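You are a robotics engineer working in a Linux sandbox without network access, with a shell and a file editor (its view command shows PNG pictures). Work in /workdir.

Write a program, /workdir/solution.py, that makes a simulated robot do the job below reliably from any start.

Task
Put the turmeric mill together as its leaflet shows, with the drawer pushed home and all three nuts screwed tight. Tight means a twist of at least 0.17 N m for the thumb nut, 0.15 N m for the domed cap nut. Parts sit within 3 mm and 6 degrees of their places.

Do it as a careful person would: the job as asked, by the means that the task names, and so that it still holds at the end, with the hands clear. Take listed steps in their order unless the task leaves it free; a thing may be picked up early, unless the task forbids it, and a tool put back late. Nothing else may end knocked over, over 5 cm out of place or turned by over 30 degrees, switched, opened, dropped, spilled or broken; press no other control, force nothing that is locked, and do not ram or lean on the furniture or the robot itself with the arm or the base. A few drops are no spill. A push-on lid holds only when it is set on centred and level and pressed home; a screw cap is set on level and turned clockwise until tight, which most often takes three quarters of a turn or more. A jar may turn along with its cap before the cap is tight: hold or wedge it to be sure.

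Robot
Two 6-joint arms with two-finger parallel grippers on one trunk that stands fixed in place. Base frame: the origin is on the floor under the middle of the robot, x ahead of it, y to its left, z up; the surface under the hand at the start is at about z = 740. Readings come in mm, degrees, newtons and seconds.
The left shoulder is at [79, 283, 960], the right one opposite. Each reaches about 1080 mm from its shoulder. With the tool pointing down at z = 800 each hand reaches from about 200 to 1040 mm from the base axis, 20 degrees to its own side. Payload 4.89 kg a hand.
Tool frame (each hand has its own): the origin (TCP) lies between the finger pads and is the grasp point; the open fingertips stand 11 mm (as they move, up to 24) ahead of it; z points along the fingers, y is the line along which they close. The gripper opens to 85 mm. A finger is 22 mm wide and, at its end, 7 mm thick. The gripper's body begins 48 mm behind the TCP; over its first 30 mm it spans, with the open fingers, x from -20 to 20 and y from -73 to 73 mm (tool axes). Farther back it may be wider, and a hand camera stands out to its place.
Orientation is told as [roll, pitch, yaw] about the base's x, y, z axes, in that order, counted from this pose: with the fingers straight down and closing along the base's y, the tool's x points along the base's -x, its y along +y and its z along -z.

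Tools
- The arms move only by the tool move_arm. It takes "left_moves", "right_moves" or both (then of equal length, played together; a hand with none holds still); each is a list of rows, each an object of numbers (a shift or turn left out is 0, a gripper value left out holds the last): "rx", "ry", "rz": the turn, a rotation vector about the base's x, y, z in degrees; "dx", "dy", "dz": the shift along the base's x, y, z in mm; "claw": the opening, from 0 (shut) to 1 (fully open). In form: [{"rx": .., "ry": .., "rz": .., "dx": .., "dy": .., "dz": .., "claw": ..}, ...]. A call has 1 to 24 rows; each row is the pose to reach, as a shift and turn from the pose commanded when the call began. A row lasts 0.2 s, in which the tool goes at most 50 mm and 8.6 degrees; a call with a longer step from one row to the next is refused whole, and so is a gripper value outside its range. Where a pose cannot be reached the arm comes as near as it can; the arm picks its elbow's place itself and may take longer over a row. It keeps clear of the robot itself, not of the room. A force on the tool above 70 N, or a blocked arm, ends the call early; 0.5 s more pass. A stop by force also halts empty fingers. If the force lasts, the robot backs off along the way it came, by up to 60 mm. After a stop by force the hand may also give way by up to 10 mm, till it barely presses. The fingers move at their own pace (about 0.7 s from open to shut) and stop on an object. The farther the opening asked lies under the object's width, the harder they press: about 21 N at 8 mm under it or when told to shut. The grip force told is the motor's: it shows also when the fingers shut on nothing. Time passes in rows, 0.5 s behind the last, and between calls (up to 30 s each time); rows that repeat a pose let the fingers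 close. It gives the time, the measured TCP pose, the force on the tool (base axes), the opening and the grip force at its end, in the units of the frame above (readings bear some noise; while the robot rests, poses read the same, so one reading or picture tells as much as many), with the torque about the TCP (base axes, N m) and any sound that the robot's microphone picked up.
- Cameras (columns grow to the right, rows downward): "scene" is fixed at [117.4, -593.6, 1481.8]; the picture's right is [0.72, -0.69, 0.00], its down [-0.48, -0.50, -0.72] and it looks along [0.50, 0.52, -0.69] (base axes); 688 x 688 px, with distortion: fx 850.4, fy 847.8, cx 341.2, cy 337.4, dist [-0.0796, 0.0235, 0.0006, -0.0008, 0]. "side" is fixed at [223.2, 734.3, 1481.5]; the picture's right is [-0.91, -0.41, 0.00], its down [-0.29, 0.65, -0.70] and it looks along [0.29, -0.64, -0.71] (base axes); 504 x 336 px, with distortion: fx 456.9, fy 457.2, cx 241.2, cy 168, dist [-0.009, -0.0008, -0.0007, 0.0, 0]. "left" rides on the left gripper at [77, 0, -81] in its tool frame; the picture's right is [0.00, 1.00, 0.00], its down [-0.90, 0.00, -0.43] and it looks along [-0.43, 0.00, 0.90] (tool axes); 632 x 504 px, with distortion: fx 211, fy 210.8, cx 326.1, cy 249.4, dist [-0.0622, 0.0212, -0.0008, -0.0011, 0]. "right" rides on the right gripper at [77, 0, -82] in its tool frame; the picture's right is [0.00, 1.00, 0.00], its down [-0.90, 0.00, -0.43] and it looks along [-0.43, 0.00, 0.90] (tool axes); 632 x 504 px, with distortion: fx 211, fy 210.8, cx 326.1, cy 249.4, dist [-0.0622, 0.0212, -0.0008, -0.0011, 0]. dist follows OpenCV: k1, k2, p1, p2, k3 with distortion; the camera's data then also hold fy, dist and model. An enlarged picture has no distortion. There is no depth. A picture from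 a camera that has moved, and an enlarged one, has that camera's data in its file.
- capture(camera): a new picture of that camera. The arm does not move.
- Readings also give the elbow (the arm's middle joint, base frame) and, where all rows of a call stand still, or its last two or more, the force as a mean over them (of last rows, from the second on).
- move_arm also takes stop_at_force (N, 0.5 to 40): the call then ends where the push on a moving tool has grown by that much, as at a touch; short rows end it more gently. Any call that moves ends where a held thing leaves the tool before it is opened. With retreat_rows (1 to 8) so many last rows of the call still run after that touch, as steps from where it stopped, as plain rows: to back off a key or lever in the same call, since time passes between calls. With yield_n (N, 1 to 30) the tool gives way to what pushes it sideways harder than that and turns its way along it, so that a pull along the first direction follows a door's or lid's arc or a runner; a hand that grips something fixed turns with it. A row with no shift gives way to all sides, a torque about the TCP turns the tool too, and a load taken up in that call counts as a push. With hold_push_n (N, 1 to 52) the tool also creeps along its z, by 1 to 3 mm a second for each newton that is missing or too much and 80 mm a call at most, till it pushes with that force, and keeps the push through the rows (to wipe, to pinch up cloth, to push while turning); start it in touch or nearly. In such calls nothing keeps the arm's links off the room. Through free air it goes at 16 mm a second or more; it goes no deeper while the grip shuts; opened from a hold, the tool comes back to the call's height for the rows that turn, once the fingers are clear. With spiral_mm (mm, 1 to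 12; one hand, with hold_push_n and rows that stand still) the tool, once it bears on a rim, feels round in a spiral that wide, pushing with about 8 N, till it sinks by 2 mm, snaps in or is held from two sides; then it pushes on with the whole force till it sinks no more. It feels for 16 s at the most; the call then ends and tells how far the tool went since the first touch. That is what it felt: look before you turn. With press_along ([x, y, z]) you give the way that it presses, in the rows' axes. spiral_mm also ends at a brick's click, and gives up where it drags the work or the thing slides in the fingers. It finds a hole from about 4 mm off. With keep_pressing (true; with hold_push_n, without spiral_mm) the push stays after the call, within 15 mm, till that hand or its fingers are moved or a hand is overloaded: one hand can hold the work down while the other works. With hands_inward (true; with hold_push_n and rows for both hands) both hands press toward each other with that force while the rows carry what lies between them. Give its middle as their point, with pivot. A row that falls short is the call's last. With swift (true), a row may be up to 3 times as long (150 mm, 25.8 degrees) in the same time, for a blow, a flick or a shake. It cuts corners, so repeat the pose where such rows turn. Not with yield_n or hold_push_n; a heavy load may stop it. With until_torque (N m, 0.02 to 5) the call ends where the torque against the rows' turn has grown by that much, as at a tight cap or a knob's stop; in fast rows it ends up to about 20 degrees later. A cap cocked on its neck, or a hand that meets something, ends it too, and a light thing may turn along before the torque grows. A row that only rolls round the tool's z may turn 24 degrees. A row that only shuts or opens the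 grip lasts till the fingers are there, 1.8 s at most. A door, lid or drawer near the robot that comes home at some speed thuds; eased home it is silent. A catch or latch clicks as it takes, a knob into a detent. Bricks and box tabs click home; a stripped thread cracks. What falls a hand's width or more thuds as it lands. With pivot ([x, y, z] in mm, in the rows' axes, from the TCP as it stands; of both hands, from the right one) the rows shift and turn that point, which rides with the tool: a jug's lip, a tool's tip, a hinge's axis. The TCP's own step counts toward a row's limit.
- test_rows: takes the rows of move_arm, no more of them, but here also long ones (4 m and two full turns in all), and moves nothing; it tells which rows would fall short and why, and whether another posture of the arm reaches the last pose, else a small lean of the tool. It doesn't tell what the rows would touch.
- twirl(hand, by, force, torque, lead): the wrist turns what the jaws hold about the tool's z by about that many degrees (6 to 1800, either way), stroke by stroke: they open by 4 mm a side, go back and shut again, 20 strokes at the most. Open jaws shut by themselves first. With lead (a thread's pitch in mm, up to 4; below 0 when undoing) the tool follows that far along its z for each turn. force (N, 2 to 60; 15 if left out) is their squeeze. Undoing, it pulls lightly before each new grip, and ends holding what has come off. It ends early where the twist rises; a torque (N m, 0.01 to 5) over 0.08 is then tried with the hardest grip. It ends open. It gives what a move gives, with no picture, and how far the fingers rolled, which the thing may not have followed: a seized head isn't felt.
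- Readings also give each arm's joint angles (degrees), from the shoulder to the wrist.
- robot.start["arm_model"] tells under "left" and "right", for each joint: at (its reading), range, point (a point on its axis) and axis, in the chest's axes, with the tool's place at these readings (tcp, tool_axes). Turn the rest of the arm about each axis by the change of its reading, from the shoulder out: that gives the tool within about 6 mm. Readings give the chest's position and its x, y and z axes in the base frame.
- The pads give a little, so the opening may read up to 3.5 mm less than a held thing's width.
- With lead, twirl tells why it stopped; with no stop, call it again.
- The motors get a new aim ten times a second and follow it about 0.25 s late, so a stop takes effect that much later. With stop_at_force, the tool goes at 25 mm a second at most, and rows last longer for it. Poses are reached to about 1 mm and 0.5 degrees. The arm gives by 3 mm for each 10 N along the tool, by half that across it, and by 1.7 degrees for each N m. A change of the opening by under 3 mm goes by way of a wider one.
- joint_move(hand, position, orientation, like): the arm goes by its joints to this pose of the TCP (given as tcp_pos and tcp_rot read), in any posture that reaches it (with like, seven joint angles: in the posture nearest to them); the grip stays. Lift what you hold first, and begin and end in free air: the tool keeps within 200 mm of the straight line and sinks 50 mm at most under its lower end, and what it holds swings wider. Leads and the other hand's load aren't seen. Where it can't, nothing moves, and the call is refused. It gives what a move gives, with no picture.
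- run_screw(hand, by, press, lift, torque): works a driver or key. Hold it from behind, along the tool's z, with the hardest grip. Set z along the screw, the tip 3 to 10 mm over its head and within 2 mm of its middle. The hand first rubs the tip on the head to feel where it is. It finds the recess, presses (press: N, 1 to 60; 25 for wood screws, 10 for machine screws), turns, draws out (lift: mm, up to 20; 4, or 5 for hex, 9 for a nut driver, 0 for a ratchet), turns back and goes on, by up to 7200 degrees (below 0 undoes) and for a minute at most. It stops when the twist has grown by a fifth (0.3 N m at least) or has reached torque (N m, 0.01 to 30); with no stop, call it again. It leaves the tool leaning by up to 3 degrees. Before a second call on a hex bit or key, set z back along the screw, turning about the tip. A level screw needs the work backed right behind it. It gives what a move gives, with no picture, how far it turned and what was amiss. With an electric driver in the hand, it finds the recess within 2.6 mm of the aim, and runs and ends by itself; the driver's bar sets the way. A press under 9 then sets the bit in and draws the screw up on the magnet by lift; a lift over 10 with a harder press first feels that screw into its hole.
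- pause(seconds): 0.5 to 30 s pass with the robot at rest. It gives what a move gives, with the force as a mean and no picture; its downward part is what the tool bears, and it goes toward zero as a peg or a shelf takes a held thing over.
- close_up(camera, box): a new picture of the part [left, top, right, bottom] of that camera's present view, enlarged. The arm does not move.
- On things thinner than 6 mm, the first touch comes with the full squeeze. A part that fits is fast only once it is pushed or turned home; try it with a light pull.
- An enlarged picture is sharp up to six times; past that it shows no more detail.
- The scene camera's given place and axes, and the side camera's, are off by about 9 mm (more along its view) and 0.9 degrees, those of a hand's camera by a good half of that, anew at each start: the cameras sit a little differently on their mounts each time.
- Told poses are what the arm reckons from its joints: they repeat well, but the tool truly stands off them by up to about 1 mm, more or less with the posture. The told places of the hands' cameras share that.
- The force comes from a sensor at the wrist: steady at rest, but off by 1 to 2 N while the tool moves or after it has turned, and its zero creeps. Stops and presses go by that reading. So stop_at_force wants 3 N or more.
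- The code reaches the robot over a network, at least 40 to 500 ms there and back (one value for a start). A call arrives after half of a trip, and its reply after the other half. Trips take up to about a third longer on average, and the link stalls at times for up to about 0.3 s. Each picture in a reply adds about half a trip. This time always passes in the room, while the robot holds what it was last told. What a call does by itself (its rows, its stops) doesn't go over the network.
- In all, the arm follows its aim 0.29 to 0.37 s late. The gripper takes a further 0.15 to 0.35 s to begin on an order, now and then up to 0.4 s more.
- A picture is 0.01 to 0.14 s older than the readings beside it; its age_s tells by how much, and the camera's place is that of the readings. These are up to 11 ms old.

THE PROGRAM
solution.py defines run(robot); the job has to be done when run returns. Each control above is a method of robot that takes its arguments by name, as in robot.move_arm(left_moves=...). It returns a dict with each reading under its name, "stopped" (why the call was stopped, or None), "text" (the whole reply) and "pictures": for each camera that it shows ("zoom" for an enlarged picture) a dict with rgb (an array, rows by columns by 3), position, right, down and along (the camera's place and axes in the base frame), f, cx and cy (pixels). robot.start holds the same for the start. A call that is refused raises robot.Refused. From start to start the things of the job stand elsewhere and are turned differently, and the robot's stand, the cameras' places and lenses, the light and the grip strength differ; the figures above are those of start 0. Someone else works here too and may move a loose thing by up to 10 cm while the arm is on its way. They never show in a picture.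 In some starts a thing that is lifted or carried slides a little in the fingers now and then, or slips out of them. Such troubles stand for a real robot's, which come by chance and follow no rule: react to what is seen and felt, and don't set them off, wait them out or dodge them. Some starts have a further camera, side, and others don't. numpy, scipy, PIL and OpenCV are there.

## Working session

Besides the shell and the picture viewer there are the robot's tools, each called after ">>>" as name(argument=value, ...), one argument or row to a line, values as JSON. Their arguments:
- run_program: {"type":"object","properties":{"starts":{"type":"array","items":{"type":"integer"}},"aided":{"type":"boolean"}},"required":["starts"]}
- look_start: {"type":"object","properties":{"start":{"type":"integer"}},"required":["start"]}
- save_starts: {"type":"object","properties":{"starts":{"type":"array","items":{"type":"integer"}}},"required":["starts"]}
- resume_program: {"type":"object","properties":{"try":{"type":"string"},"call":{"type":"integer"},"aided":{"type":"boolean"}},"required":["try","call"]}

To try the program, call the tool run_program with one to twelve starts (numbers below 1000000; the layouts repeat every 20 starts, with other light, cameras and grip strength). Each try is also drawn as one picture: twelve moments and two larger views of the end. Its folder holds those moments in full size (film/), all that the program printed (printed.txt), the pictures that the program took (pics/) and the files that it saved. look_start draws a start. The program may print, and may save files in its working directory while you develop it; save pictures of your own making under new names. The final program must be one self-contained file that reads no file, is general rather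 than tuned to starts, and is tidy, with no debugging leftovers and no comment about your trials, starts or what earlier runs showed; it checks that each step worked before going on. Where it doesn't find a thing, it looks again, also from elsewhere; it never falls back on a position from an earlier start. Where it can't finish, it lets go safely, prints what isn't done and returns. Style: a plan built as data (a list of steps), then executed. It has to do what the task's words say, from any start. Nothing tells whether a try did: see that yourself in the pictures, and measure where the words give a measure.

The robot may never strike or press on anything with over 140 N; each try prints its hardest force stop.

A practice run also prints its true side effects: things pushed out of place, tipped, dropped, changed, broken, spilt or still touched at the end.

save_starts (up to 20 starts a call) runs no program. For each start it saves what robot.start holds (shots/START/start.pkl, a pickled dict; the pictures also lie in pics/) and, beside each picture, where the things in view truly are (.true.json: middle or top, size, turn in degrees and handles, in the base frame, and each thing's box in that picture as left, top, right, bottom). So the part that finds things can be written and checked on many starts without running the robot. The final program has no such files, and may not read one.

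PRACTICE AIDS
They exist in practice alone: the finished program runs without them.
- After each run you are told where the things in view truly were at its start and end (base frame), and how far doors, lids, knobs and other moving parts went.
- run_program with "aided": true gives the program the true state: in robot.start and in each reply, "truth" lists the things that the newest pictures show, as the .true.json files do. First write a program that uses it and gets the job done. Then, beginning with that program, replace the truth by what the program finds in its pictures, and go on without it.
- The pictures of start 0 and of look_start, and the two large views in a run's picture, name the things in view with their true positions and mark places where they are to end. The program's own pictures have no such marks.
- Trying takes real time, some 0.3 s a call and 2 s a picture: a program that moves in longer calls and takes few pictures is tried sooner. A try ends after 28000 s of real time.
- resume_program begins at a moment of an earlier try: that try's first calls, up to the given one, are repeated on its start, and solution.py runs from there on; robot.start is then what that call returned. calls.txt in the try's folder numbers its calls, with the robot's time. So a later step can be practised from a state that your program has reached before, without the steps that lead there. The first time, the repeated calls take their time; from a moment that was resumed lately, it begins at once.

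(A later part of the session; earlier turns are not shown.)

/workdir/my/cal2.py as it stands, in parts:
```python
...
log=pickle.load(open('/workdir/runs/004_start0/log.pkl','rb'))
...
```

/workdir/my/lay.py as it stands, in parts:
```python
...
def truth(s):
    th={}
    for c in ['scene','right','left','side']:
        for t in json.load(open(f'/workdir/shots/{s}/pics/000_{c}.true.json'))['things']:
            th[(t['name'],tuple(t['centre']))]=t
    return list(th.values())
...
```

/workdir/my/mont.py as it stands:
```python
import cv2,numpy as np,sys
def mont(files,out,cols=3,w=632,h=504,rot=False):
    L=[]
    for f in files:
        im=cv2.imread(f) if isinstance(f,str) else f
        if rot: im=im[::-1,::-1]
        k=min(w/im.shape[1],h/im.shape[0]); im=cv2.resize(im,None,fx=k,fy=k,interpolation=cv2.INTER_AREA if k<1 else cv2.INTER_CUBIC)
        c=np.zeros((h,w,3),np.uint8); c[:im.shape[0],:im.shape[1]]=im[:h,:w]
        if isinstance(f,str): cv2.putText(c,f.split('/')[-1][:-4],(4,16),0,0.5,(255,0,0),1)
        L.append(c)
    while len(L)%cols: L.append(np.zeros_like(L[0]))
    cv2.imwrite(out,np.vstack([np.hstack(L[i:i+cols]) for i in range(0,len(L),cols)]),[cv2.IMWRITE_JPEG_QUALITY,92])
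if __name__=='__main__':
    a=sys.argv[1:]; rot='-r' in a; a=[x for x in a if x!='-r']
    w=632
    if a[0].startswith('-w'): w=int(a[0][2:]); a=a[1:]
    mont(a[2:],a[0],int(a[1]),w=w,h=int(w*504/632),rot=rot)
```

View /workdir/my/a.jpg

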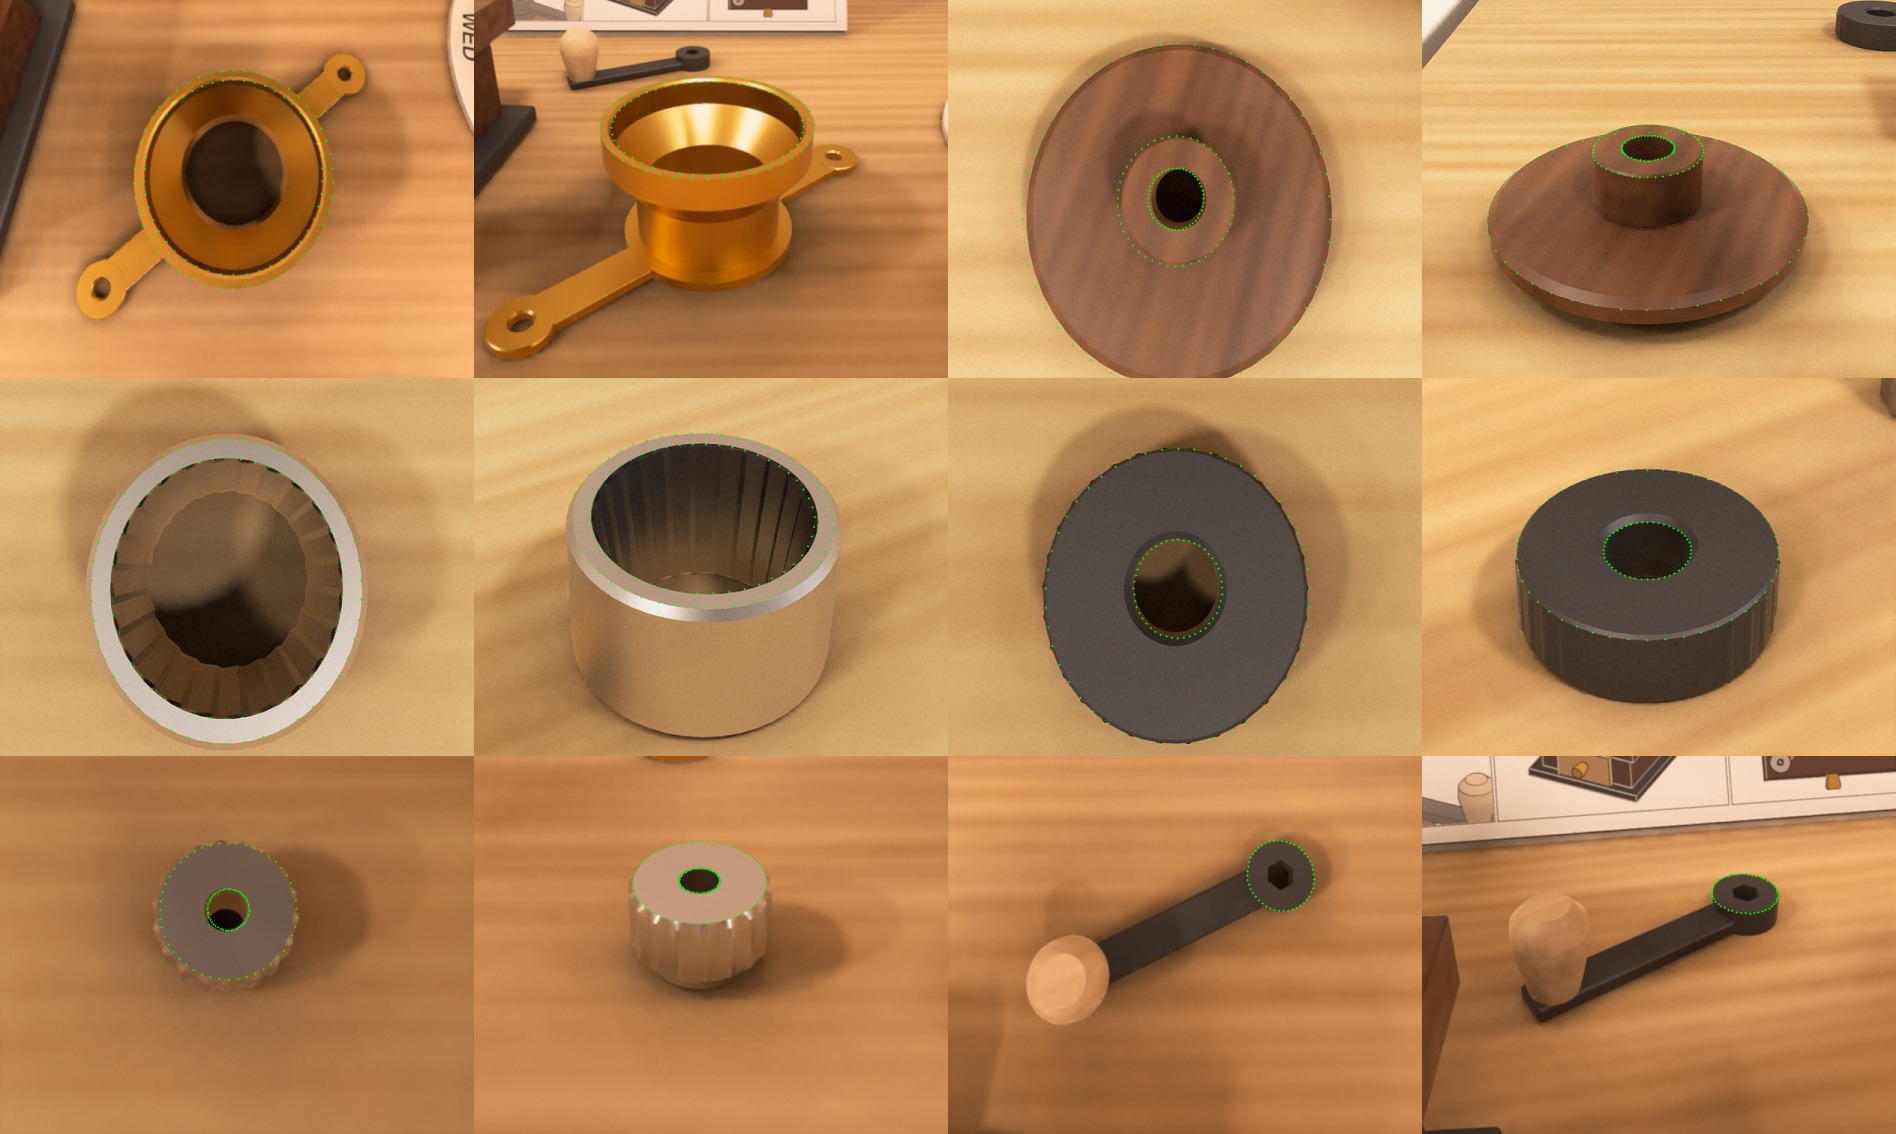

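```bash
cd /workdir
cat > my/probe2.py <<'E'
import numpy as np, cv2, pickle
from scipy.spatial.transform import Rotation as Rot
R0=np.diag([-1.,1,-1])
def tipz(w): return -32.3+np.sqrt(57.15**2-(w/2-5.5)**2)
def rot(yaw,pitch=0): return Rot.from_euler('xyz',[0,-pitch,yaw],degrees=True)
def d2(a): return np.array([np.cos(np.radians(a)),np.sin(np.radians(a)),0])
class P:
    def __init__(s,robot):
        s.robot=robot; s.r=robot.start; s.truth={}; s.log=[]; s.n=0; s.upd(robot.start)
    def upd(s,r):
        if 'left_tcp_pos' in r: s.r=r
        for t in r.get('truth',[]): s.truth[t['name']]=t
        return r
    def say(s,h,tag):
        r=s.r; extra=[l for l in r['text'].split('\n') if not l.startswith(('left_','right_','clock','chest','left j','right j'))]
        print(s.n,tag,h[0],r['clock'],r[h+'_tcp_pos'],r[h+'_tcp_rot'],'F',r[h+'_contact_force'],'T',r[h+'_ft_torque'],'w',r[h+'_width'],r[h+'_gripper_force'],r['stopped'],extra)
    def call(s,h,tag,name,**kw):
        s.n+=1; r=s.upd(getattr(s.robot,name)(**kw)); s.say(h,tag); return r
    def pos(s,h): return np.array(s.r[h+'_tcp_pos'])
    def yaw(s,h):
        az=s.r[h+'_joint angles'][0]*(1 if h=='right' else -1); y=s.r[h+'_tcp_rot'][2]
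        return az+(y-az+180)%360-180
    def go(s,h,p,yaw=None,pitch=0,claw=None,step=45,tag='go',**kw):
        p0=s.pos(h); r0=Rot.from_euler('xyz',s.r[h+'_tcp_rot'],degrees=True); y0=s.yaw(h); t0=-s.r[h+'_tcp_rot'][1]
        if yaw is None: yaw=y0
        d=np.array(p)-p0
        n=int(max(1,np.ceil(np.linalg.norm(d)/step),np.ceil(np.hypot(yaw-y0,pitch-t0)/7.5)))
        if n>24:
            s.go(h,p0+d/2,(y0+yaw)/2,(t0+pitch)/2,claw,step,tag,**kw); return s.go(h,p,yaw,pitch,claw,step,tag,**kw)
        rows=[]
        for i in range(1,n+1):
            f=i/n; rv=(rot(y0+(yaw-y0)*f,t0+(pitch-t0)*f)*r0.inv()).as_rotvec(degrees=True)
            rows.append(dict(zip(['dx','dy','dz','rx','ry','rz'],map(float,np.r_[d*f,rv]))))
            if claw is not None: rows[-1]['claw']=claw
        return s.call(h,tag,'move_arm',**{h+'_moves':rows},**kw)
    def fine(s,h,p,yaw,pitch=0,claw=None):
        s.go(h,p,yaw,pitch,claw)
        for i in range(3):
            if np.linalg.norm(s.pos(h)-p)<0.25: break
            s.go(h,p,yaw,pitch,tag='  fix')
    def rel(s,h,d,step=45,tag='rel',**kw):
        d=np.array(d,float); n=int(max(1,np.ceil(np.linalg.norm(d)/step)))
        return s.call(h,tag,'move_arm',**{h+'_moves':[dict(zip(['dx','dy','dz'],map(float,d*(i+1)/n))) for i in range(n)]},**kw)
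    def claw(s,h,c): return s.call(h,'claw','move_arm',**{h+'_moves':[{'claw':float(c)}]})
    def up(s,h,z): p=s.pos(h); return s.rel(h,[0,0,z-p[2]],tag='up')
    def pic(s,h,name,box=(176,130,476,370)):
        s.n+=1; r=s.upd(s.robot.close_up(camera=h,box=list(box))); z=r['pictures']['zoom']
        s.log.append((h+'_'+name,z,s.r[h+'_tcp_pos'],s.r[h+'_tcp_rot'],s.r[h+'_width'])); cv2.imwrite(name+'.png',z['rgb'][:,:,::-1]); pickle.dump(s.log,open('log.pkl','wb'))
    def tr(s,*names):
        for n in names: t=s.truth.get(n,{}); print('     TRUTH',n,t.get('centre'),t.get('yaw'),t.get('tilt'),t.get('foot_top_z'),{k:v for k,v in t.items() if k not in('name','centre','yaw','tilt','foot_top_z','size')})
    def pick(s,h,xy,ztip,w,yaw,op=None,zup=960,pitch=0):
        z=740+ztip+tipz(w)*np.cos(np.radians(pitch))
        s.go(h,[*xy,zup],yaw,pitch,claw=min(1,(op or w+16)/85)); s.fine(h,np.r_[xy,z+25],yaw,pitch); s.fine(h,np.r_[xy,z],yaw,pitch); s.claw(h,0); s.up(h,zup); return z-740
BOX={'right':(np.array([569,-18,740.4]),-96.8),'left':(np.array([568.1,-17.2,739.7]),-96.65)}
def bx(h,x,y,z):
    c,a=BOX[h]; return c+x*d2(a)+y*d2(a+90)+[0,0,z]
E
cat my/probe2.py > solution.py; cat >> solution.py <<'E'
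def run(robot):
    s=P(robot); h='left'; a=BOX[h][1]
    s.go('right',[450,-420,1100],0)
    z=s.pick(h,[445.7,17],4,24,0,zup=880); s.pic(h,'cap_held')
    s.go(h,[400,110,880],0); s.rel(h,[0,0,740+z+3-880]); s.rel(h,[0,0,-6],step=1,stop_at_force=4); s.claw(h,.5); s.up(h,900)
    # drawer
    da=-8.5; pc=np.array([602.3,161,0])-35*d2(da+90)
    z=s.pick(h,pc[:2],20,72,da+90,op=85,zup=930); s.pic(h,'drawer_held',(116,100,536,436)); s.tr('mill drawer')
    s.go(h,bx(h,0,-62-87-4-20,190),a+90); s.fine(h,bx(h,0,-62-87-4-20,z+14+2.5),a+90); s.pic(h,'drawer_front',(116,100,536,436))
    s.go(h,bx(h,0,-97,z+14+2.5),a+90,step=4,stop_at_force=5); s.pic(h,'drawer_in',(116,100,536,436)); s.tr('mill drawer')
    s.rel(h,[0,0,-4],step=1,stop_at_force=3); s.claw(h,1); s.up(h,880)
    s.go(h,bx(h,0,-145,140),a+90,claw=0); s.go(h,bx(h,0,-145,24+24),a+90)
    s.go(h,bx(h,0,-94,48),a+90,step=3,stop_at_force=6); s.pic(h,'drawer_home',(116,100,536,436)); s.tr('mill drawer','mill box')
    s.go(h,bx(h,0,-120,48),a+90); s.up(h,920)
    # ring
    z=s.pick(h,[437.45,213.1],18.5,48,0,zup=900); s.pic(h,'ring_held')
    s.go(h,bx(h,0,0,160),0); s.fine(h,bx(h,0,0,z+82),0); s.pic(h,'ring_over')
    s.rel(h,[0,0,-24],step=2,stop_at_force=6); s.call(h,'pause','pause',seconds=0.5); s.pic(h,'ring_in'); s.tr('ring burr'); s.claw(h,.8); s.up(h,960); s.pic(h,'ring_done'); s.tr('ring burr')
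    # shaft
    z=s.pick(h,[729.7,121],72,12,-5,op=40,zup=980); s.pic(h,'shaft_held')
    s.go(h,bx(h,0,0,240),-6.65); s.fine(h,bx(h,0,0,z+97),-6.65); s.pic(h,'shaft_over')
    s.rel(h,[0,0,-40],step=2,stop_at_force=6); s.call(h,'pause','pause',seconds=0.5); s.pic(h,'shaft_in'); s.tr('burr shaft'); s.claw(h,.5); s.up(h,1000); s.pic(h,'shaft_done'); s.tr('burr shaft')
    s.go(h,[450,420,1050],0)
E
```

```text
(no output)
```

>>> run_program(
  starts=[0],
  aided=true,
)

```text
start 0: the program ran to its end; ended at 153 s after 95 calls; force stops 0; side effects: none; picture: runs/005_start0/film.png
truly, at the start (base frame, mm): mill box middle [568.0, -17.0, 787.0], turned -97.0 degrees; mill drawer middle [603.0, 161.0, 761.0], turned -9.0 degrees; ring burr middle [437.0, 213.0, 755.0], turned 56.0 degrees; burr shaft middle [729.0, 121.0, 803.0], turned -95.0 degrees; mill hopper middle [541.0, -196.0, 766.0], turned -96.0 degrees; hopper lid middle [547.0, 312.0, 753.0], turned 160.0 degrees; grind collar middle [708.0, 204.0, 746.0], turned -127.0 degrees; mill crank middle [701.0, -150.0, 758.0], turned 114.0 degrees; thumb nut middle [357.0, -22.0, 748.0], turned 46.0 degrees; thumb nut middle [415.0, -140.0, 748.0], turned 44.0 degrees; domed cap nut middle [446.0, 17.0, 750.0], turned -54.0 degrees; compress cloth middle [773.0, 625.0, 749.0], its own corners [[662.0, 769.0, 741.0], [856.0, 767.0, 744.0], [868.0, 497.0, 741.0], [669.0, 489.0, 741.0]], 45% lying open; day turntable middle [590.0, -425.0, 767.0], turned -90.0 degrees; mill leaflet middle [874.0, -99.0, 873.0], turned -92.0 degrees
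truly, at the end (base frame, mm): mill box middle [568.0, -17.0, 787.0], turned -97.0 degrees; mill drawer middle [537.0, -13.0, 773.0], turned -97.0 degrees; ring burr middle [568.0, -17.0, 815.0], turned 56.0 degrees; burr shaft middle [568.0, -16.0, 863.0], turned -97.0 degrees; mill hopper middle [541.0, -196.0, 766.0], turned -96.0 degrees; hopper lid middle [547.0, 312.0, 753.0], turned 160.0 degrees; grind collar middle [708.0, 204.0, 746.0], turned -127.0 degrees; mill crank middle [701.0, -150.0, 758.0], turned 114.0 degrees; thumb nut middle [357.0, -22.0, 748.0], turned 46.0 degrees; thumb nut middle [415.0, -140.0, 748.0], turned 44.0 degrees; domed cap nut middle [401.0, 110.0, 750.0], turned -54.0 degrees; day turntable middle [590.0, -425.0, 767.0], turned -90.0 degrees; carousel foot middle [590.0, -640.0, 815.0], turned -90.0 degrees
 -5.0] F [0.8, 0.3, 0.1] T [-0.02, 0.12, 0.0] w 40.3 0.0 None []
75   fix l 120.9 [729.5, 121.0, 861.8] [-0.4, -0.1, -5.0] F [0.0, 0.5, -0.2] T [-0.05, 0.01, 0.0] w 40.3 0.1 None []
76 go l 122.2 [730.0, 120.6, 836.9] [0.0, 0.3, -5.0] F [0.0, 0.4, 0.1] T [-0.08, 0.0, -0.01] w 40.3 0.1 None []
77   fix l 123.4 [730.0, 120.9, 836.4] [0.4, 0.0, -5.0] F [0.3, 0.0, 0.0] T [0.0, 0.01, 0.01] w 40.3 0.0 None []
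78   fix l 124.7 [729.9, 120.7, 836.4] [-0.3, -0.1, -5.0] F [0.1, 0.5, -0.2] T [-0.1, 0.01, -0.01] w 40.3 0.0 None []
79   fix l 126.0 [729.3, 122.0, 837.8] [0.3, 0.0, -5.0] F [0.1, 0.4, -0.2] T [-0.06, 0.01, -0.01] w 40.3 0.0 None []
80 claw l 127.8 [729.2, 121.7, 837.8] [0.3, 0.0, -5.0] F [-0.1, 0.1, -0.4] T [-0.11, 0.01, -0.01] w 12.0 20.7 None []
81 up l 129.7 [729.2, 121.9, 979.7] [0.4, 0.0, -5.0] F [-0.1, 0.5, -2.2] T [-0.08, -0.01, -0.01] w 12.0 21.1 None []
83 go l 132.3 [567.9, -17.7, 979.3] [-0.6, 0.0, -6.9] F [0.1, 0.4, -1.5] T [-0.06, 0.03, 0.0] w 12.0 21.0 None []
84 go l 133.8 [568.6, -16.9, 933.7] [0.2, 0.1, -6.4] F [0.0, 0.2, -1.1] T [-0.05, -0.02, -0.01] w 12.0 20.4 None []
85   fix l 135.1 [568.1, -17.6, 933.5] [0.2, 0.1, -6.9] F [0.0, 0.4, -1.2] T [-0.05, 0.0, -0.01] w 12.0 20.6 None []
86   fix l 136.3 [568.1, -17.6, 934.0] [-0.1, -0.3, -6.4] F [0.2, 0.3, -1.6] T [-0.05, 0.03, 0.0] w 12.0 21.1 None []
87   fix l 137.6 [567.9, -16.5, 933.0] [0.2, 0.2, -6.9] F [0.2, 0.5, -1.2] T [-0.07, 0.03, 0.0] w 12.0 21.2 None []
89 rel l 143.2 [568.5, -16.9, 897.7] [0.2, 0.1, -6.9] F [-0.2, 0.5, 0.2] T [-0.06, 0.03, 0.0] w 12.0 21.4 stopped in row 20 (left hand): the force on the tool changed by as much as was asked; the commanded pose now lies on the row's line, as far along as the tool got ["stopped in row 20 (left hand): the force on the tool changed by as much as was asked; the commanded pose now lies on the row's line, as far along as the tool got"]
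90 pause l 144.6 [568.5, -16.9, 897.7] [0.2, 0.1, -6.9] F [-0.2, 0.0, -0.1] T [-0.02, -0.06, 0.0] w 12.0 20.7 None []
     TRUTH burr shaft [569.0, -17.0, 863.0] -97.0 0 [800.0, 926.0] {}
92 claw l 147.0 [567.8, -16.7, 897.8] [0.2, 0.1, -6.9] F [-0.2, 0.4, 0.0] T [-0.05, -0.04, -0.01] w 42.4 0.0 None []
93 up l 148.7 [567.8, -16.6, 999.9] [0.2, 0.1, -6.9] F [-0.1, 0.1, -0.4] T [-0.01, -0.04, -0.02] w 42.4 0.0 None []
     TRUTH burr shaft [568.0, -16.0, 863.0] -97.0 0 [800.0, 926.0] {}
95 go l 152.6 [449.8, 419.8, 1049.7] [-0.5, 0.0, 0.1] F [-0.4, 0.2, -0.6] T [-0.02, -0.09, -0.01] w 42.4 0.1 None []
```

```bash
cd /workdir/runs/005_start0; sed -e 's/; the commanded pose.*//' printed.txt | cut -c1-190 | sed -n '1,14p;28,75p'; python3 ../../my/mont.py -w474 ../../my/a.jpg 4 cap_held.png drawer_held.png drawer_front.png drawer_in.png drawer_home.png ring_held.png ring_over.png ring_in.png ring_done.png shaft_over.png shaft_in.png shaft_done.png
```

```text
1 go r 2.1 [449.7, -419.6, 1100.3] [0.2, -0.1, 0.0] F [0.0, 0.3, -0.5] T [-0.03, 0.01, -0.01] w 85.3 0.1 None []
2 go l 5.2 [445.4, 16.9, 880.1] [0.0, 0.2, 0.1] F [-0.1, 0.2, 0.0] T [-0.04, 0.0, 0.01] w 40.0 0.0 None []
3 go l 6.7 [445.8, 17.4, 792.9] [0.1, -0.2, 0.0] F [-0.1, 0.1, 0.5] T [-0.01, -0.04, 0.01] w 40.0 0.0 None []
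4   fix l 7.9 [445.0, 17.0, 794.5] [-0.3, 0.1, 0.0] F [0.1, 0.1, 0.1] T [-0.01, 0.03, -0.02] w 40.0 0.0 None []
5   fix l 9.1 [446.6, 16.9, 793.1] [0.1, -0.3, 0.1] F [0.1, -0.1, 0.1] T [0.0, 0.02, 0.01] w 40.0 0.1 None []
6   fix l 10.3 [445.1, 16.8, 793.3] [0.1, 0.4, 0.0] F [-0.1, 0.1, 0.5] T [0.0, 0.0, 0.0] w 40.0 0.1 None []
7 go l 11.5 [445.8, 17.5, 768.6] [0.1, -0.3, 0.0] F [-0.3, 0.0, 0.1] T [-0.01, -0.05, 0.01] w 40.0 0.0 None []
8   fix l 12.7 [446.8, 16.9, 768.8] [-0.3, 0.1, 0.0] F [0.1, 0.1, 0.1] T [-0.01, 0.02, 0.01] w 40.0 0.1 None []
9   fix l 14.0 [445.4, 16.3, 768.7] [0.4, 0.0, 0.0] F [0.1, 0.3, -0.1] T [-0.04, 0.02, 0.0] w 40.0 0.0 None []
10   fix l 15.2 [445.2, 17.1, 767.9] [-0.3, 0.1, 0.0] F [-0.1, 0.1, 0.5] T [-0.01, -0.02, -0.01] w 40.0 0.0 None []
11 claw l 16.9 [445.2, 17.0, 767.9] [-0.3, 0.1, 0.0] F [-0.3, 0.1, 0.3] T [0.0, -0.03, -0.01] w 23.9 20.4 None []
12 up l 18.5 [444.7, 17.3, 879.6] [-0.3, 0.1, 0.0] F [0.0, 0.1, -0.3] T [0.01, 0.01, -0.01] w 23.9 20.8 None []
14 go l 20.9 [400.0, 109.9, 880.8] [0.2, 0.0, 0.1] F [-0.1, -0.2, -0.3] T [0.05, -0.03, 0.01] w 23.9 21.0 None []
15 rel l 22.4 [400.6, 110.0, 772.2] [0.2, 0.0, 0.0] F [-0.2, -0.1, 0.5] T [0.0, -0.03, 0.02] w 23.9 20.8 None []
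29 up l 45.6 [597.2, 126.1, 929.9] [0.0, -0.2, 81.6] F [-1.7, -1.0, -1.3] T [0.19, -0.32, -0.02] w 72.0 21.0 None []
     TRUTH mill drawer [603.0, 161.0, 915.0] -8.0 0 [894.0, 937.0] {}
31 go l 49.7 [395.9, 2.8, 929.3] [-0.1, 0.4, -6.6] F [0.2, -0.1, -0.4] T [0.0, 0.06, -0.02] w 72.0 20.7 None []
32 go l 51.6 [395.8, 2.9, 792.9] [0.0, -0.2, -7.1] F [0.5, -0.3, -0.3] T [0.04, 0.1, -0.01] w 72.0 20.6 None []
33   fix l 52.9 [397.2, 2.9, 791.7] [0.0, -0.2, -6.6] F [0.1, -0.4, -0.4] T [0.06, 0.05, -0.01] w 72.0 20.8 None []
34   fix l 54.1 [396.6, 2.2, 792.5] [0.3, 0.3, -6.6] F [0.2, 0.0, -0.4] T [0.0, 0.05, -0.02] w 72.0 20.8 None []
35   fix l 55.4 [395.9, 2.6, 792.3] [0.0, -0.1, -6.6] F [0.1, -0.3, -0.6] T [0.04, 0.02, -0.02] w 72.0 20.7 None []
37 go l 61.0 [471.6, -5.4, 792.3] [0.0, -0.1, -6.6] F [-0.3, -0.2, -0.6] T [0.01, 0.0, 0.01] w 72.0 20.4 None []
     TRUTH mill drawer [507.0, -10.0, 778.0] -97.0 0 [756.0, 799.0] {}
39 rel l 63.4 [471.7, -5.2, 788.2] [0.0, -0.1, -6.6] F [0.1, -0.4, -0.5] T [0.06, 0.01, 0.01] w 72.0 20.4 None []
40 claw l 65.2 [471.6, -5.2, 788.2] [0.0, -0.1, -6.6] F [0.0, -0.2, 0.2] T [0.03, -0.02, 0.01] w 85.3 0.0 None []
41 up l 66.7 [471.4, -5.1, 879.5] [0.0, -0.1, -6.6] F [0.1, 0.1, -0.5] T [0.0, -0.01, -0.02] w 85.3 0.1 None []
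42 go l 68.8 [424.3, -0.6, 880.1] [-0.1, 0.2, -6.6] F [0.2, -0.1, -0.2] T [0.02, 0.0, -0.02] w 0.0 15.2 None []
43 go l 70.3 [423.9, -0.2, 787.8] [0.2, -0.2, -6.6] F [0.0, 0.1, 0.1] T [0.01, -0.02, 0.0] w 0.0 15.6 None []
44 go l 75.0 [469.6, -6.1, 787.7] [-0.3, 0.1, -6.6] F [-0.6, 0.1, -0.6] T [-0.02, 0.03, -0.01] w 0.0 10.6 stopped in row 18 (left hand): the force on the tool changed by as much as was asked
     TRUTH mill drawer [537.0, -13.0, 773.0] -97.0 0 [752.0, 795.0] {}
     TRUTH mill box [568.0, -17.0, 787.0] -97.0 0 [740.0, 834.0] {}
46 go l 77.0 [448.7, -2.9, 787.5] [0.1, -0.3, -7.1] F [0.1, 0.1, -0.2] T [-0.02, 0.01, 0.0] w 0.0 15.8 None []
47 up l 78.7 [449.3, -3.5, 920.2] [0.1, -0.3, -7.1] F [0.3, 0.0, 0.0] T [-0.02, 0.05, 0.0] w 0.0 15.6 None []
48 go l 80.7 [436.2, 213.2, 900.3] [-0.3, 0.4, 0.1] F [-0.1, -0.4, -0.5] T [0.05, -0.03, -0.01] w 64.5 0.0 None []
49 go l 82.4 [438.4, 212.5, 804.8] [0.4, 0.1, 0.1] F [-0.4, -0.4, 0.4] T [0.04, -0.07, 0.02] w 64.5 0.1 None []
50   fix l 83.6 [437.6, 213.9, 805.0] [0.0, -0.3, 0.1] F [-0.4, -0.3, 0.0] T [0.03, -0.07, 0.01] w 64.5 0.1 None []
51   fix l 84.8 [437.0, 213.0, 805.9] [0.0, -0.3, 0.1] F [-0.2, 0.0, -0.1] T [0.01, -0.04, 0.01] w 64.5 0.1 None []
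52   fix l 86.1 [437.1, 213.2, 804.8] [-0.1, 0.5, 0.1] F [0.0, -0.1, -0.1] T [0.0, -0.01, 0.01] w 64.5 0.1 None []
53 go l 87.2 [437.5, 212.6, 780.3] [0.0, -0.2, -0.4] F [0.0, -0.3, 0.3] T [0.03, 0.01, 0.01] w 64.5 0.0 None []
54   fix l 88.4 [437.5, 212.9, 780.5] [-0.1, -0.3, 0.1] F [-0.2, -0.3, 0.3] T [0.03, -0.04, 0.01] w 64.5 0.2 None []
55   fix l 89.6 [437.9, 213.8, 780.2] [0.3, 0.1, 0.1] F [0.0, -0.1, 0.1] T [0.02, 0.0, 0.0] w 64.5 0.1 None []
56   fix l 90.9 [437.2, 212.8, 780.4] [-0.1, 0.5, 0.1] F [-0.3, 0.0, 0.0] T [-0.01, -0.04, 0.0] w 64.5 0.1 None []
57 claw l 93.2 [437.2, 212.8, 780.4] [-0.1, 0.5, 0.1] F [-0.2, -0.3, 0.1] T [0.03, -0.05, 0.0] w 46.8 21.0 None []
58 up l 94.9 [437.4, 213.0, 900.0] [-0.1, 0.5, 0.1] F [-0.3, -0.3, -2.1] T [0.0, -0.05, -0.01] w 46.8 20.8 None []
60 go l 98.6 [568.5, -16.7, 900.2] [-0.1, -0.2, -0.3] F [-0.2, -0.3, -2.0] T [0.04, -0.04, 0.0] w 46.8 21.0 None []
61 go l 100.7 [568.1, -17.8, 861.5] [-0.1, -0.2, 0.2] F [0.1, -0.2, -2.0] T [0.04, 0.0, 0.0] w 46.8 21.2 None []
62   fix l 101.9 [567.7, -17.4, 862.1] [0.2, 0.2, -0.3] F [-0.1, -0.3, -1.9] T [0.04, -0.04, 0.01] w 46.8 20.7 None []
63   fix l 103.3 [568.8, -17.0, 861.9] [-0.1, -0.1, 0.2] F [-0.3, -0.5, -1.8] T [0.04, -0.06, 0.01] w 46.8 20.4 None []
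64   fix l 104.5 [567.2, -17.1, 862.4] [-0.1, -0.1, 0.2] F [-0.3, -0.5, -1.8] T [0.06, -0.05, -0.01] w 46.8 20.8 None []
66 rel l 108.4 [567.7, -17.2, 840.1] [0.0, -0.1, 0.2] F [0.1, 0.1, 3.5] T [0.09, 0.06, 0.01] w 46.8 21.2 None []
67 pause l 109.8 [567.7, -17.2, 840.1] [0.0, -0.1, 0.2] F [0.2, 0.3, 3.0] T [0.06, 0.06, 0.0] w 46.8 20.5 None []
     TRUTH ring burr [568.0, -17.0, 815.0] 56.0 0 [800.0, 830.0] {}
69 claw l 112.8 [567.5, -17.1, 840.3] [-0.1, -0.1, 0.2] F [0.4, 0.5, 0.2] T [-0.07, 0.06, 0.02] w 68.4 0.1 None []
70 up l 114.3 [567.5, -17.1, 957.7] [-0.1, -0.2, 0.2] F [-0.3, 0.0, -0.2] T [0.0, -0.06, 0.0] w 68.4 0.0 None []
     TRUTH ring burr [568.0, -17.0, 815.0] 56.0 0 [800.0, 830.0] {}
72 go l 116.9 [730.0, 121.3, 980.5] [-0.1, 0.5, -5.0] F [0.2, 0.2, -0.2] T [-0.03, 0.04, 0.0] w 40.3 0.0 None []
73 go l 118.5 [729.3, 120.9, 861.7] [0.4, 0.0, -5.0] F [-0.2, 0.1, 0.0] T [-0.01, -0.02, -0.01] w 40.3 0.0 None []
74   fix l 119.8 [729.4, 121.0, 861.8] [0.0, -0.4, -5.0] F [0.8, 0.3, 0.1] T [-0.02, 0.12, 0.0] w 40.3 0.0 None []
75   fix l 120.9 [729.5, 121.0, 861.8] [-0.4, -0.1, -5.0] F [0.0, 0.5, -0.2] T [-0.05, 0.01, 0.0] w 40.3 0.1 None []
76 go l 122.2 [730.0, 120.6, 836.9] [0.0, 0.3, -5.0] F [0.0, 0.4, 0.1] T [-0.08, 0.0, -0.01] w 40.3 0.1 None []
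77   fix l 123.4 [730.0, 120.9, 836.4] [0.4, 0.0, -5.0] F [0.3, 0.0, 0.0] T [0.0, 0.01, 0.01] w 40.3 0.0 None []
78   fix l 124.7 [729.9, 120.7, 836.4] [-0.3, -0.1, -5.0] F [0.1, 0.5, -0.2] T [-0.1, 0.01, -0.01] w 40.3 0.0 None []
```

View /workdir/my/a.jpg

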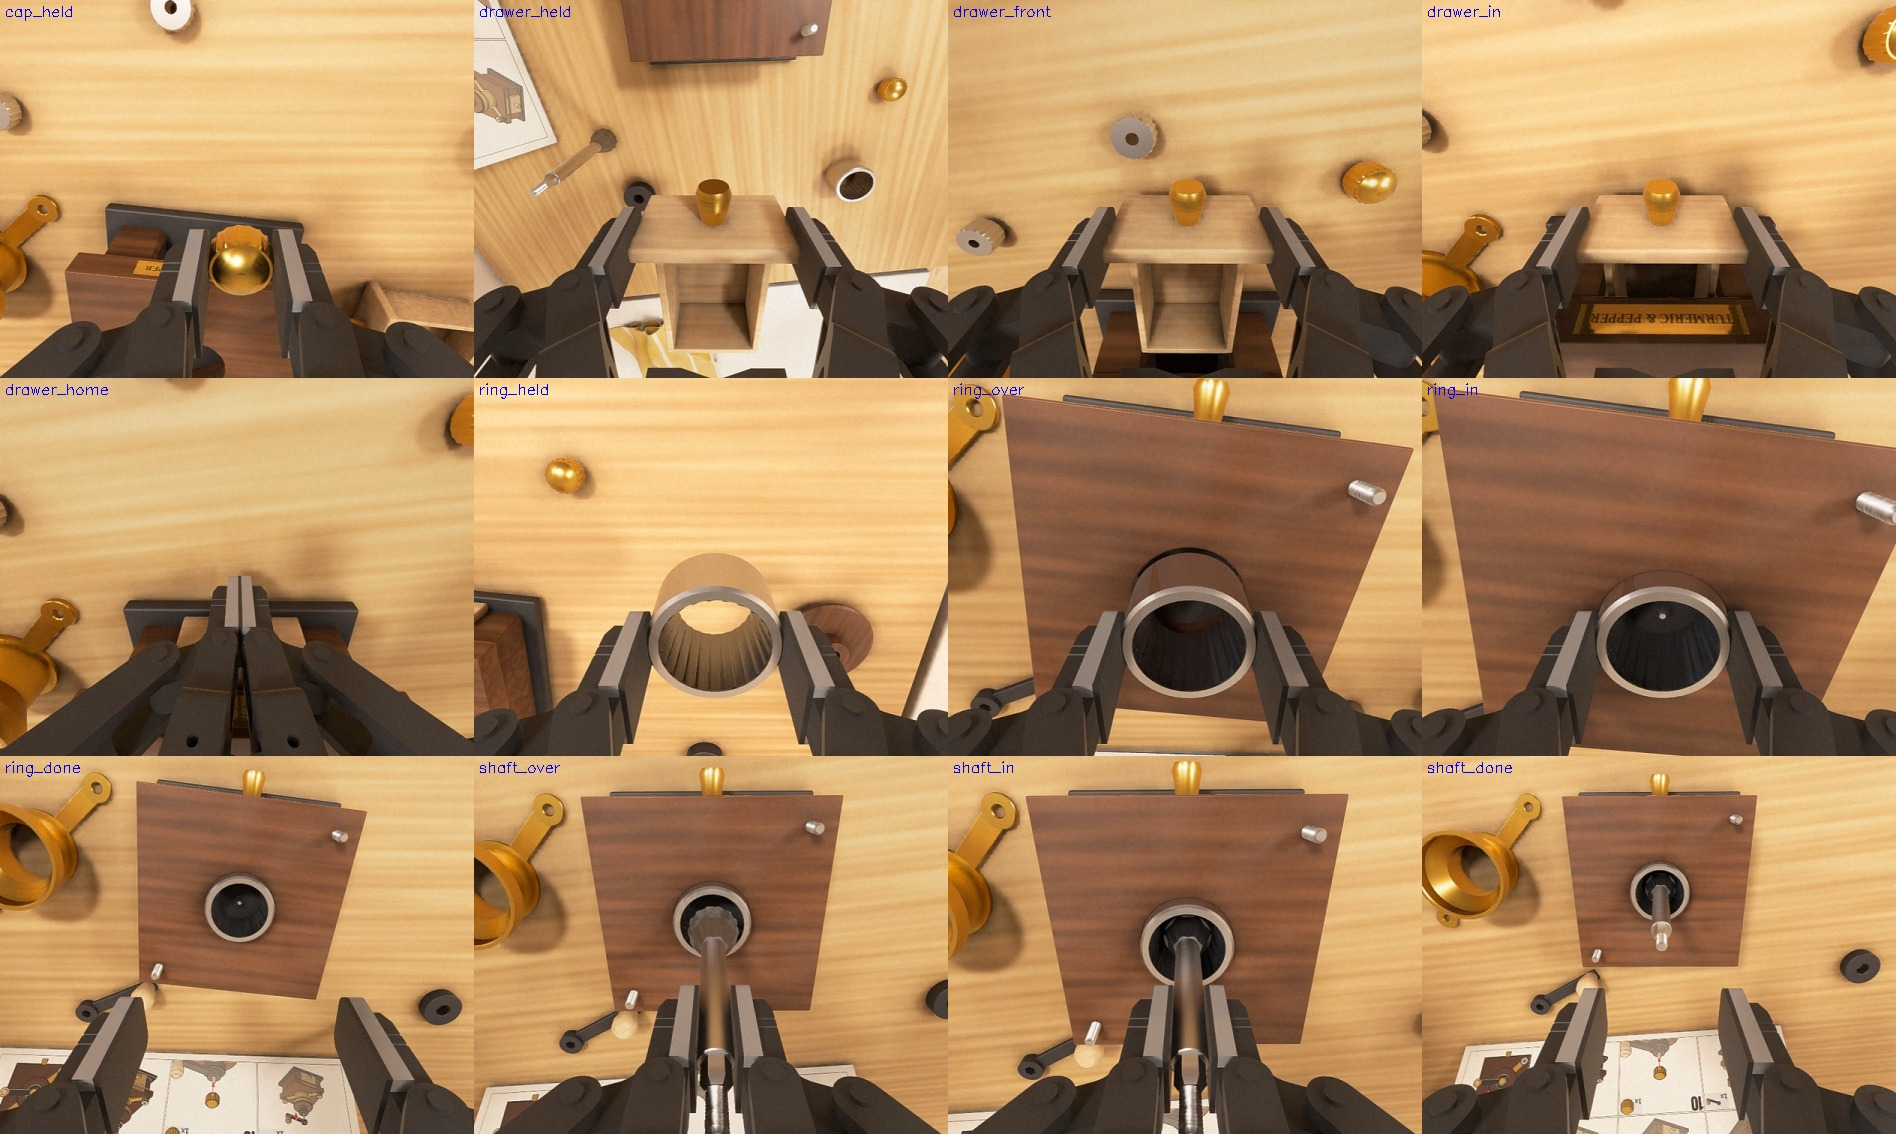

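```bash
cd /workdir; cat my/probe2.py > solution.py; cat >> solution.py <<'E'
def run(robot):
    s=P(robot); h='right'
    s.go(h,[560,-100,1000],0)
    def step(d,n=1,**kw):
        a=np.r_[s.r[h+'_tcp_pos'],s.r[h+'_tcp_rot']]
        s.upd(robot.move_arm(right_moves=[dict(zip(['dx','dy','dz','rx','ry','rz'],map(float,np.array(d)*(i+1)/n))) for i in range(n)],**kw))
        b=np.r_[s.r[h+'_tcp_pos'],s.r[h+'_tcp_rot']]; tot[:]+=d
        print(d,n,kw,'step err',(b-a-d).round(1),'abs err',(b-tot).round(1))
    np.set_printoptions(suppress=True)
    tot=np.array([560,-100,1000,0,0,0.])
    for m in (0.2,0.5,1,2,5,20):
        for sg in (1,1,-1,-1): step([sg*m,0,0,0,0,0])
    for m in (0.5,3):
        for sg in (1,1,-1,-1): step([0,0,sg*m,0,0,0])
    for m in (0.1,0.3,1,5):
        for sg in (1,1,-1,-1): step([0,0,0,0,sg*m,0])
    for sg in (1,1,-1,-1): step([sg*.5,0,0,0,0,0],stop_at_force=5)
    for sg in (1,1,-1,-1): step([0,0,sg*10,0,0,0],10,stop_at_force=5)
    for sg in (1,1,-1,-1): step([0,0,0,0,0,sg*5])
E
```

```text
(no output)
```

>>> run_program(
  starts=[0],
  aided=true,
)

```text
start 0: the program ran to its end; ended at 83 s after 61 calls; force stops 0; side effects: none; picture: runs/006_start0/film.png
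truly, at the start (base frame, mm): mill box middle [568.0, -17.0, 787.0], turned -97.0 degrees; mill drawer middle [603.0, 161.0, 761.0], turned -9.0 degrees; ring burr middle [437.0, 213.0, 755.0], turned 56.0 degrees; burr shaft middle [729.0, 121.0, 803.0], turned -95.0 degrees; mill hopper middle [541.0, -196.0, 766.0], turned -96.0 degrees; hopper lid middle [547.0, 312.0, 753.0], turned 160.0 degrees; grind collar middle [708.0, 204.0, 746.0], turned -127.0 degrees; mill crank middle [701.0, -150.0, 758.0], turned 114.0 degrees; thumb nut middle [357.0, -22.0, 748.0], turned 46.0 degrees; thumb nut middle [415.0, -140.0, 748.0], turned 44.0 degrees; domed cap nut middle [446.0, 17.0, 750.0], turned -54.0 degrees; compress cloth middle [773.0, 625.0, 749.0], its own corners [[662.0, 769.0, 741.0], [856.0, 767.0, 744.0], [868.0, 497.0, 741.0], [669.0, 489.0, 741.0]], 45% lying open; day turntable middle [590.0, -425.0, 767.0], turned -90.0 degrees; mill leaflet middle [874.0, -99.0, 873.0], turned -92.0 degrees
truly, at the end (base frame, mm): mill box middle [568.0, -17.0, 787.0], turned -97.0 degrees; mill drawer middle [603.0, 161.0, 761.0], turned -9.0 degrees; ring burr middle [437.0, 213.0, 755.0], turned 56.0 degrees; burr shaft middle [729.0, 121.0, 803.0], turned -95.0 degrees; mill hopper middle [541.0, -196.0, 766.0], turned -96.0 degrees; hopper lid middle [547.0, 312.0, 753.0], turned 160.0 degrees; grind collar middle [708.0, 204.0, 746.0], turned -127.0 degrees; mill crank middle [701.0, -150.0, 758.0], turned 114.0 degrees; thumb nut middle [357.0, -22.0, 748.0], turned 46.0 degrees; thumb nut middle [415.0, -140.0, 748.0], turned 44.0 degrees; domed cap nut middle [446.0, 17.0, 750.0], turned -54.0 degrees; mill leaflet middle [874.0, -99.0, 873.0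], turned -92.0 degrees; compress cloth middle [773.0, 625.0, 749.0], its own corners [[662.0, 769.0, 741.0], [856.0, 767.0, 744.0], [868.0, 497.0, 741.0], [669.0, 489.0, 741.0]], 45% lying open; day turntable middle [590.0, -425.0, 767.0], turned -90.0 degrees
 0, 0, 0, 0.3, 0] 1 {} step err [ 0.2  0.   0.1 -0.1  0.5  0. ] abs err [ 0.5  0.1  0.1 -0.1  0.1  0. ]
[0, 0, 0, 0, -0.3, 0] 1 {} step err [-0.1  0.  -0.1  0.   0.3  0. ] abs err [ 0.4  0.1  0.  -0.1  0.4  0. ]
[0, 0, 0, 0, -0.3, 0] 1 {} step err [-0.2  0.  -0.1  0.1 -0.5  0. ] abs err [ 0.2  0.1 -0.1  0.  -0.1  0. ]
[0, 0, 0, 0, 1, 0] 1 {} step err [ 0.2  0.   0.3  0.  -0.2  0. ] abs err [ 0.4  0.1  0.2  0.  -0.3  0. ]
[0, 0, 0, 0, 1, 0] 1 {} step err [ 0.1 -0.1 -0.1 -0.1  0.2  0. ] abs err [ 0.5  0.   0.1 -0.1 -0.1  0. ]
[0, 0, 0, 0, -1, 0] 1 {} step err [0.1 0.1 0.1 0.1 0.1 0. ] abs err [0.6 0.1 0.2 0.  0.  0. ]
[0, 0, 0, 0, -1, 0] 1 {} step err [-0.3 -0.1 -0.3  0.  -0.1  0. ] abs err [ 0.3  0.  -0.1  0.  -0.1  0. ]
[0, 0, 0, 0, 5, 0] 1 {} step err [-0.6 -0.6  0.9 -0.1 -0.1  0. ] abs err [-0.3 -0.6  0.8 -0.1 -0.2  0. ]
[0, 0, 0, 0, 5, 0] 1 {} step err [ 0.4  0.8 -0.7  0.2  0.2  0. ] abs err [0.1 0.2 0.1 0.1 0.  0. ]
[0, 0, 0, 0, -5, 0] 1 {} step err [0.  0.3 0.5 0.  0.  0. ] abs err [0.1 0.5 0.6 0.1 0.  0. ]
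[0, 0, 0, 0, -5, 0] 1 {} step err [-0.5 -0.6 -0.6 -0.2  0.2 -0.1] abs err [-0.4 -0.1  0.  -0.1  0.2 -0.1]
[0.5, 0, 0, 0, 0, 0] 1 {'stop_at_force': 5} step err [-0.3  0.2  0.   0.1 -0.1  0.1] abs err [-0.7  0.1  0.   0.   0.1  0. ]
[0.5, 0, 0, 0, 0, 0] 1 {'stop_at_force': 5} step err [ 0.9  0.1 -0.3  0.   0.   0. ] abs err [ 0.2  0.2 -0.3  0.   0.1  0. ]
[-0.5, 0, 0, 0, 0, 0] 1 {'stop_at_force': 5} step err [0.5 0.  0.  0.  0.  0. ] abs err [ 0.7  0.2 -0.3  0.   0.1  0. ]
[-0.5, 0, 0, 0, 0, 0] 1 {'stop_at_force': 5} step err [-1.2 -0.2  0.   0.   0.   0. ] abs err [-0.5  0.  -0.3  0.   0.1  0. ]
[0, 0, 10, 0, 0, 0] 10 {'stop_at_force': 5} step err [0.2 0.1 0.8 0.  0.  0. ] abs err [-0.3  0.1  0.5  0.   0.1  0. ]
[0, 0, 10, 0, 0, 0] 10 {'stop_at_force': 5} step err [-0.1  0.  -0.3  0.   0.   0. ] abs err [-0.4  0.1  0.2  0.   0.1  0. ]
[0, 0, -10, 0, 0, 0] 10 {'stop_at_force': 5} step err [ 0.2 -0.1  0.1  0.   0.   0. ] abs err [-0.2  0.   0.3  0.   0.1  0. ]
[0, 0, -10, 0, 0, 0] 10 {'stop_at_force': 5} step err [0.2 0.4 0.1 0.  0.  0. ] abs err [0.  0.4 0.4 0.  0.1 0. ]
[0, 0, 0, 0, 0, 5] 1 {} step err [ 0.   0.   0.   0.   0.  -0.2] abs err [ 0.   0.4  0.4  0.   0.1 -0.2]
[0, 0, 0, 0, 0, 5] 1 {} step err [0.  0.  0.  0.  0.  0.1] abs err [ 0.   0.4  0.4  0.   0.1 -0.1]
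[0, 0, 0, 0, 0, -5] 1 {} step err [0.  0.  0.  0.  0.  0.1] abs err [0.  0.4 0.4 0.  0.1 0. ]
[0, 0, 0, 0, 0, -5] 1 {} step err [0. 0. 0. 0. 0. 0.] abs err [0.  0.4 0.4 0.  0.1 0. ]
```

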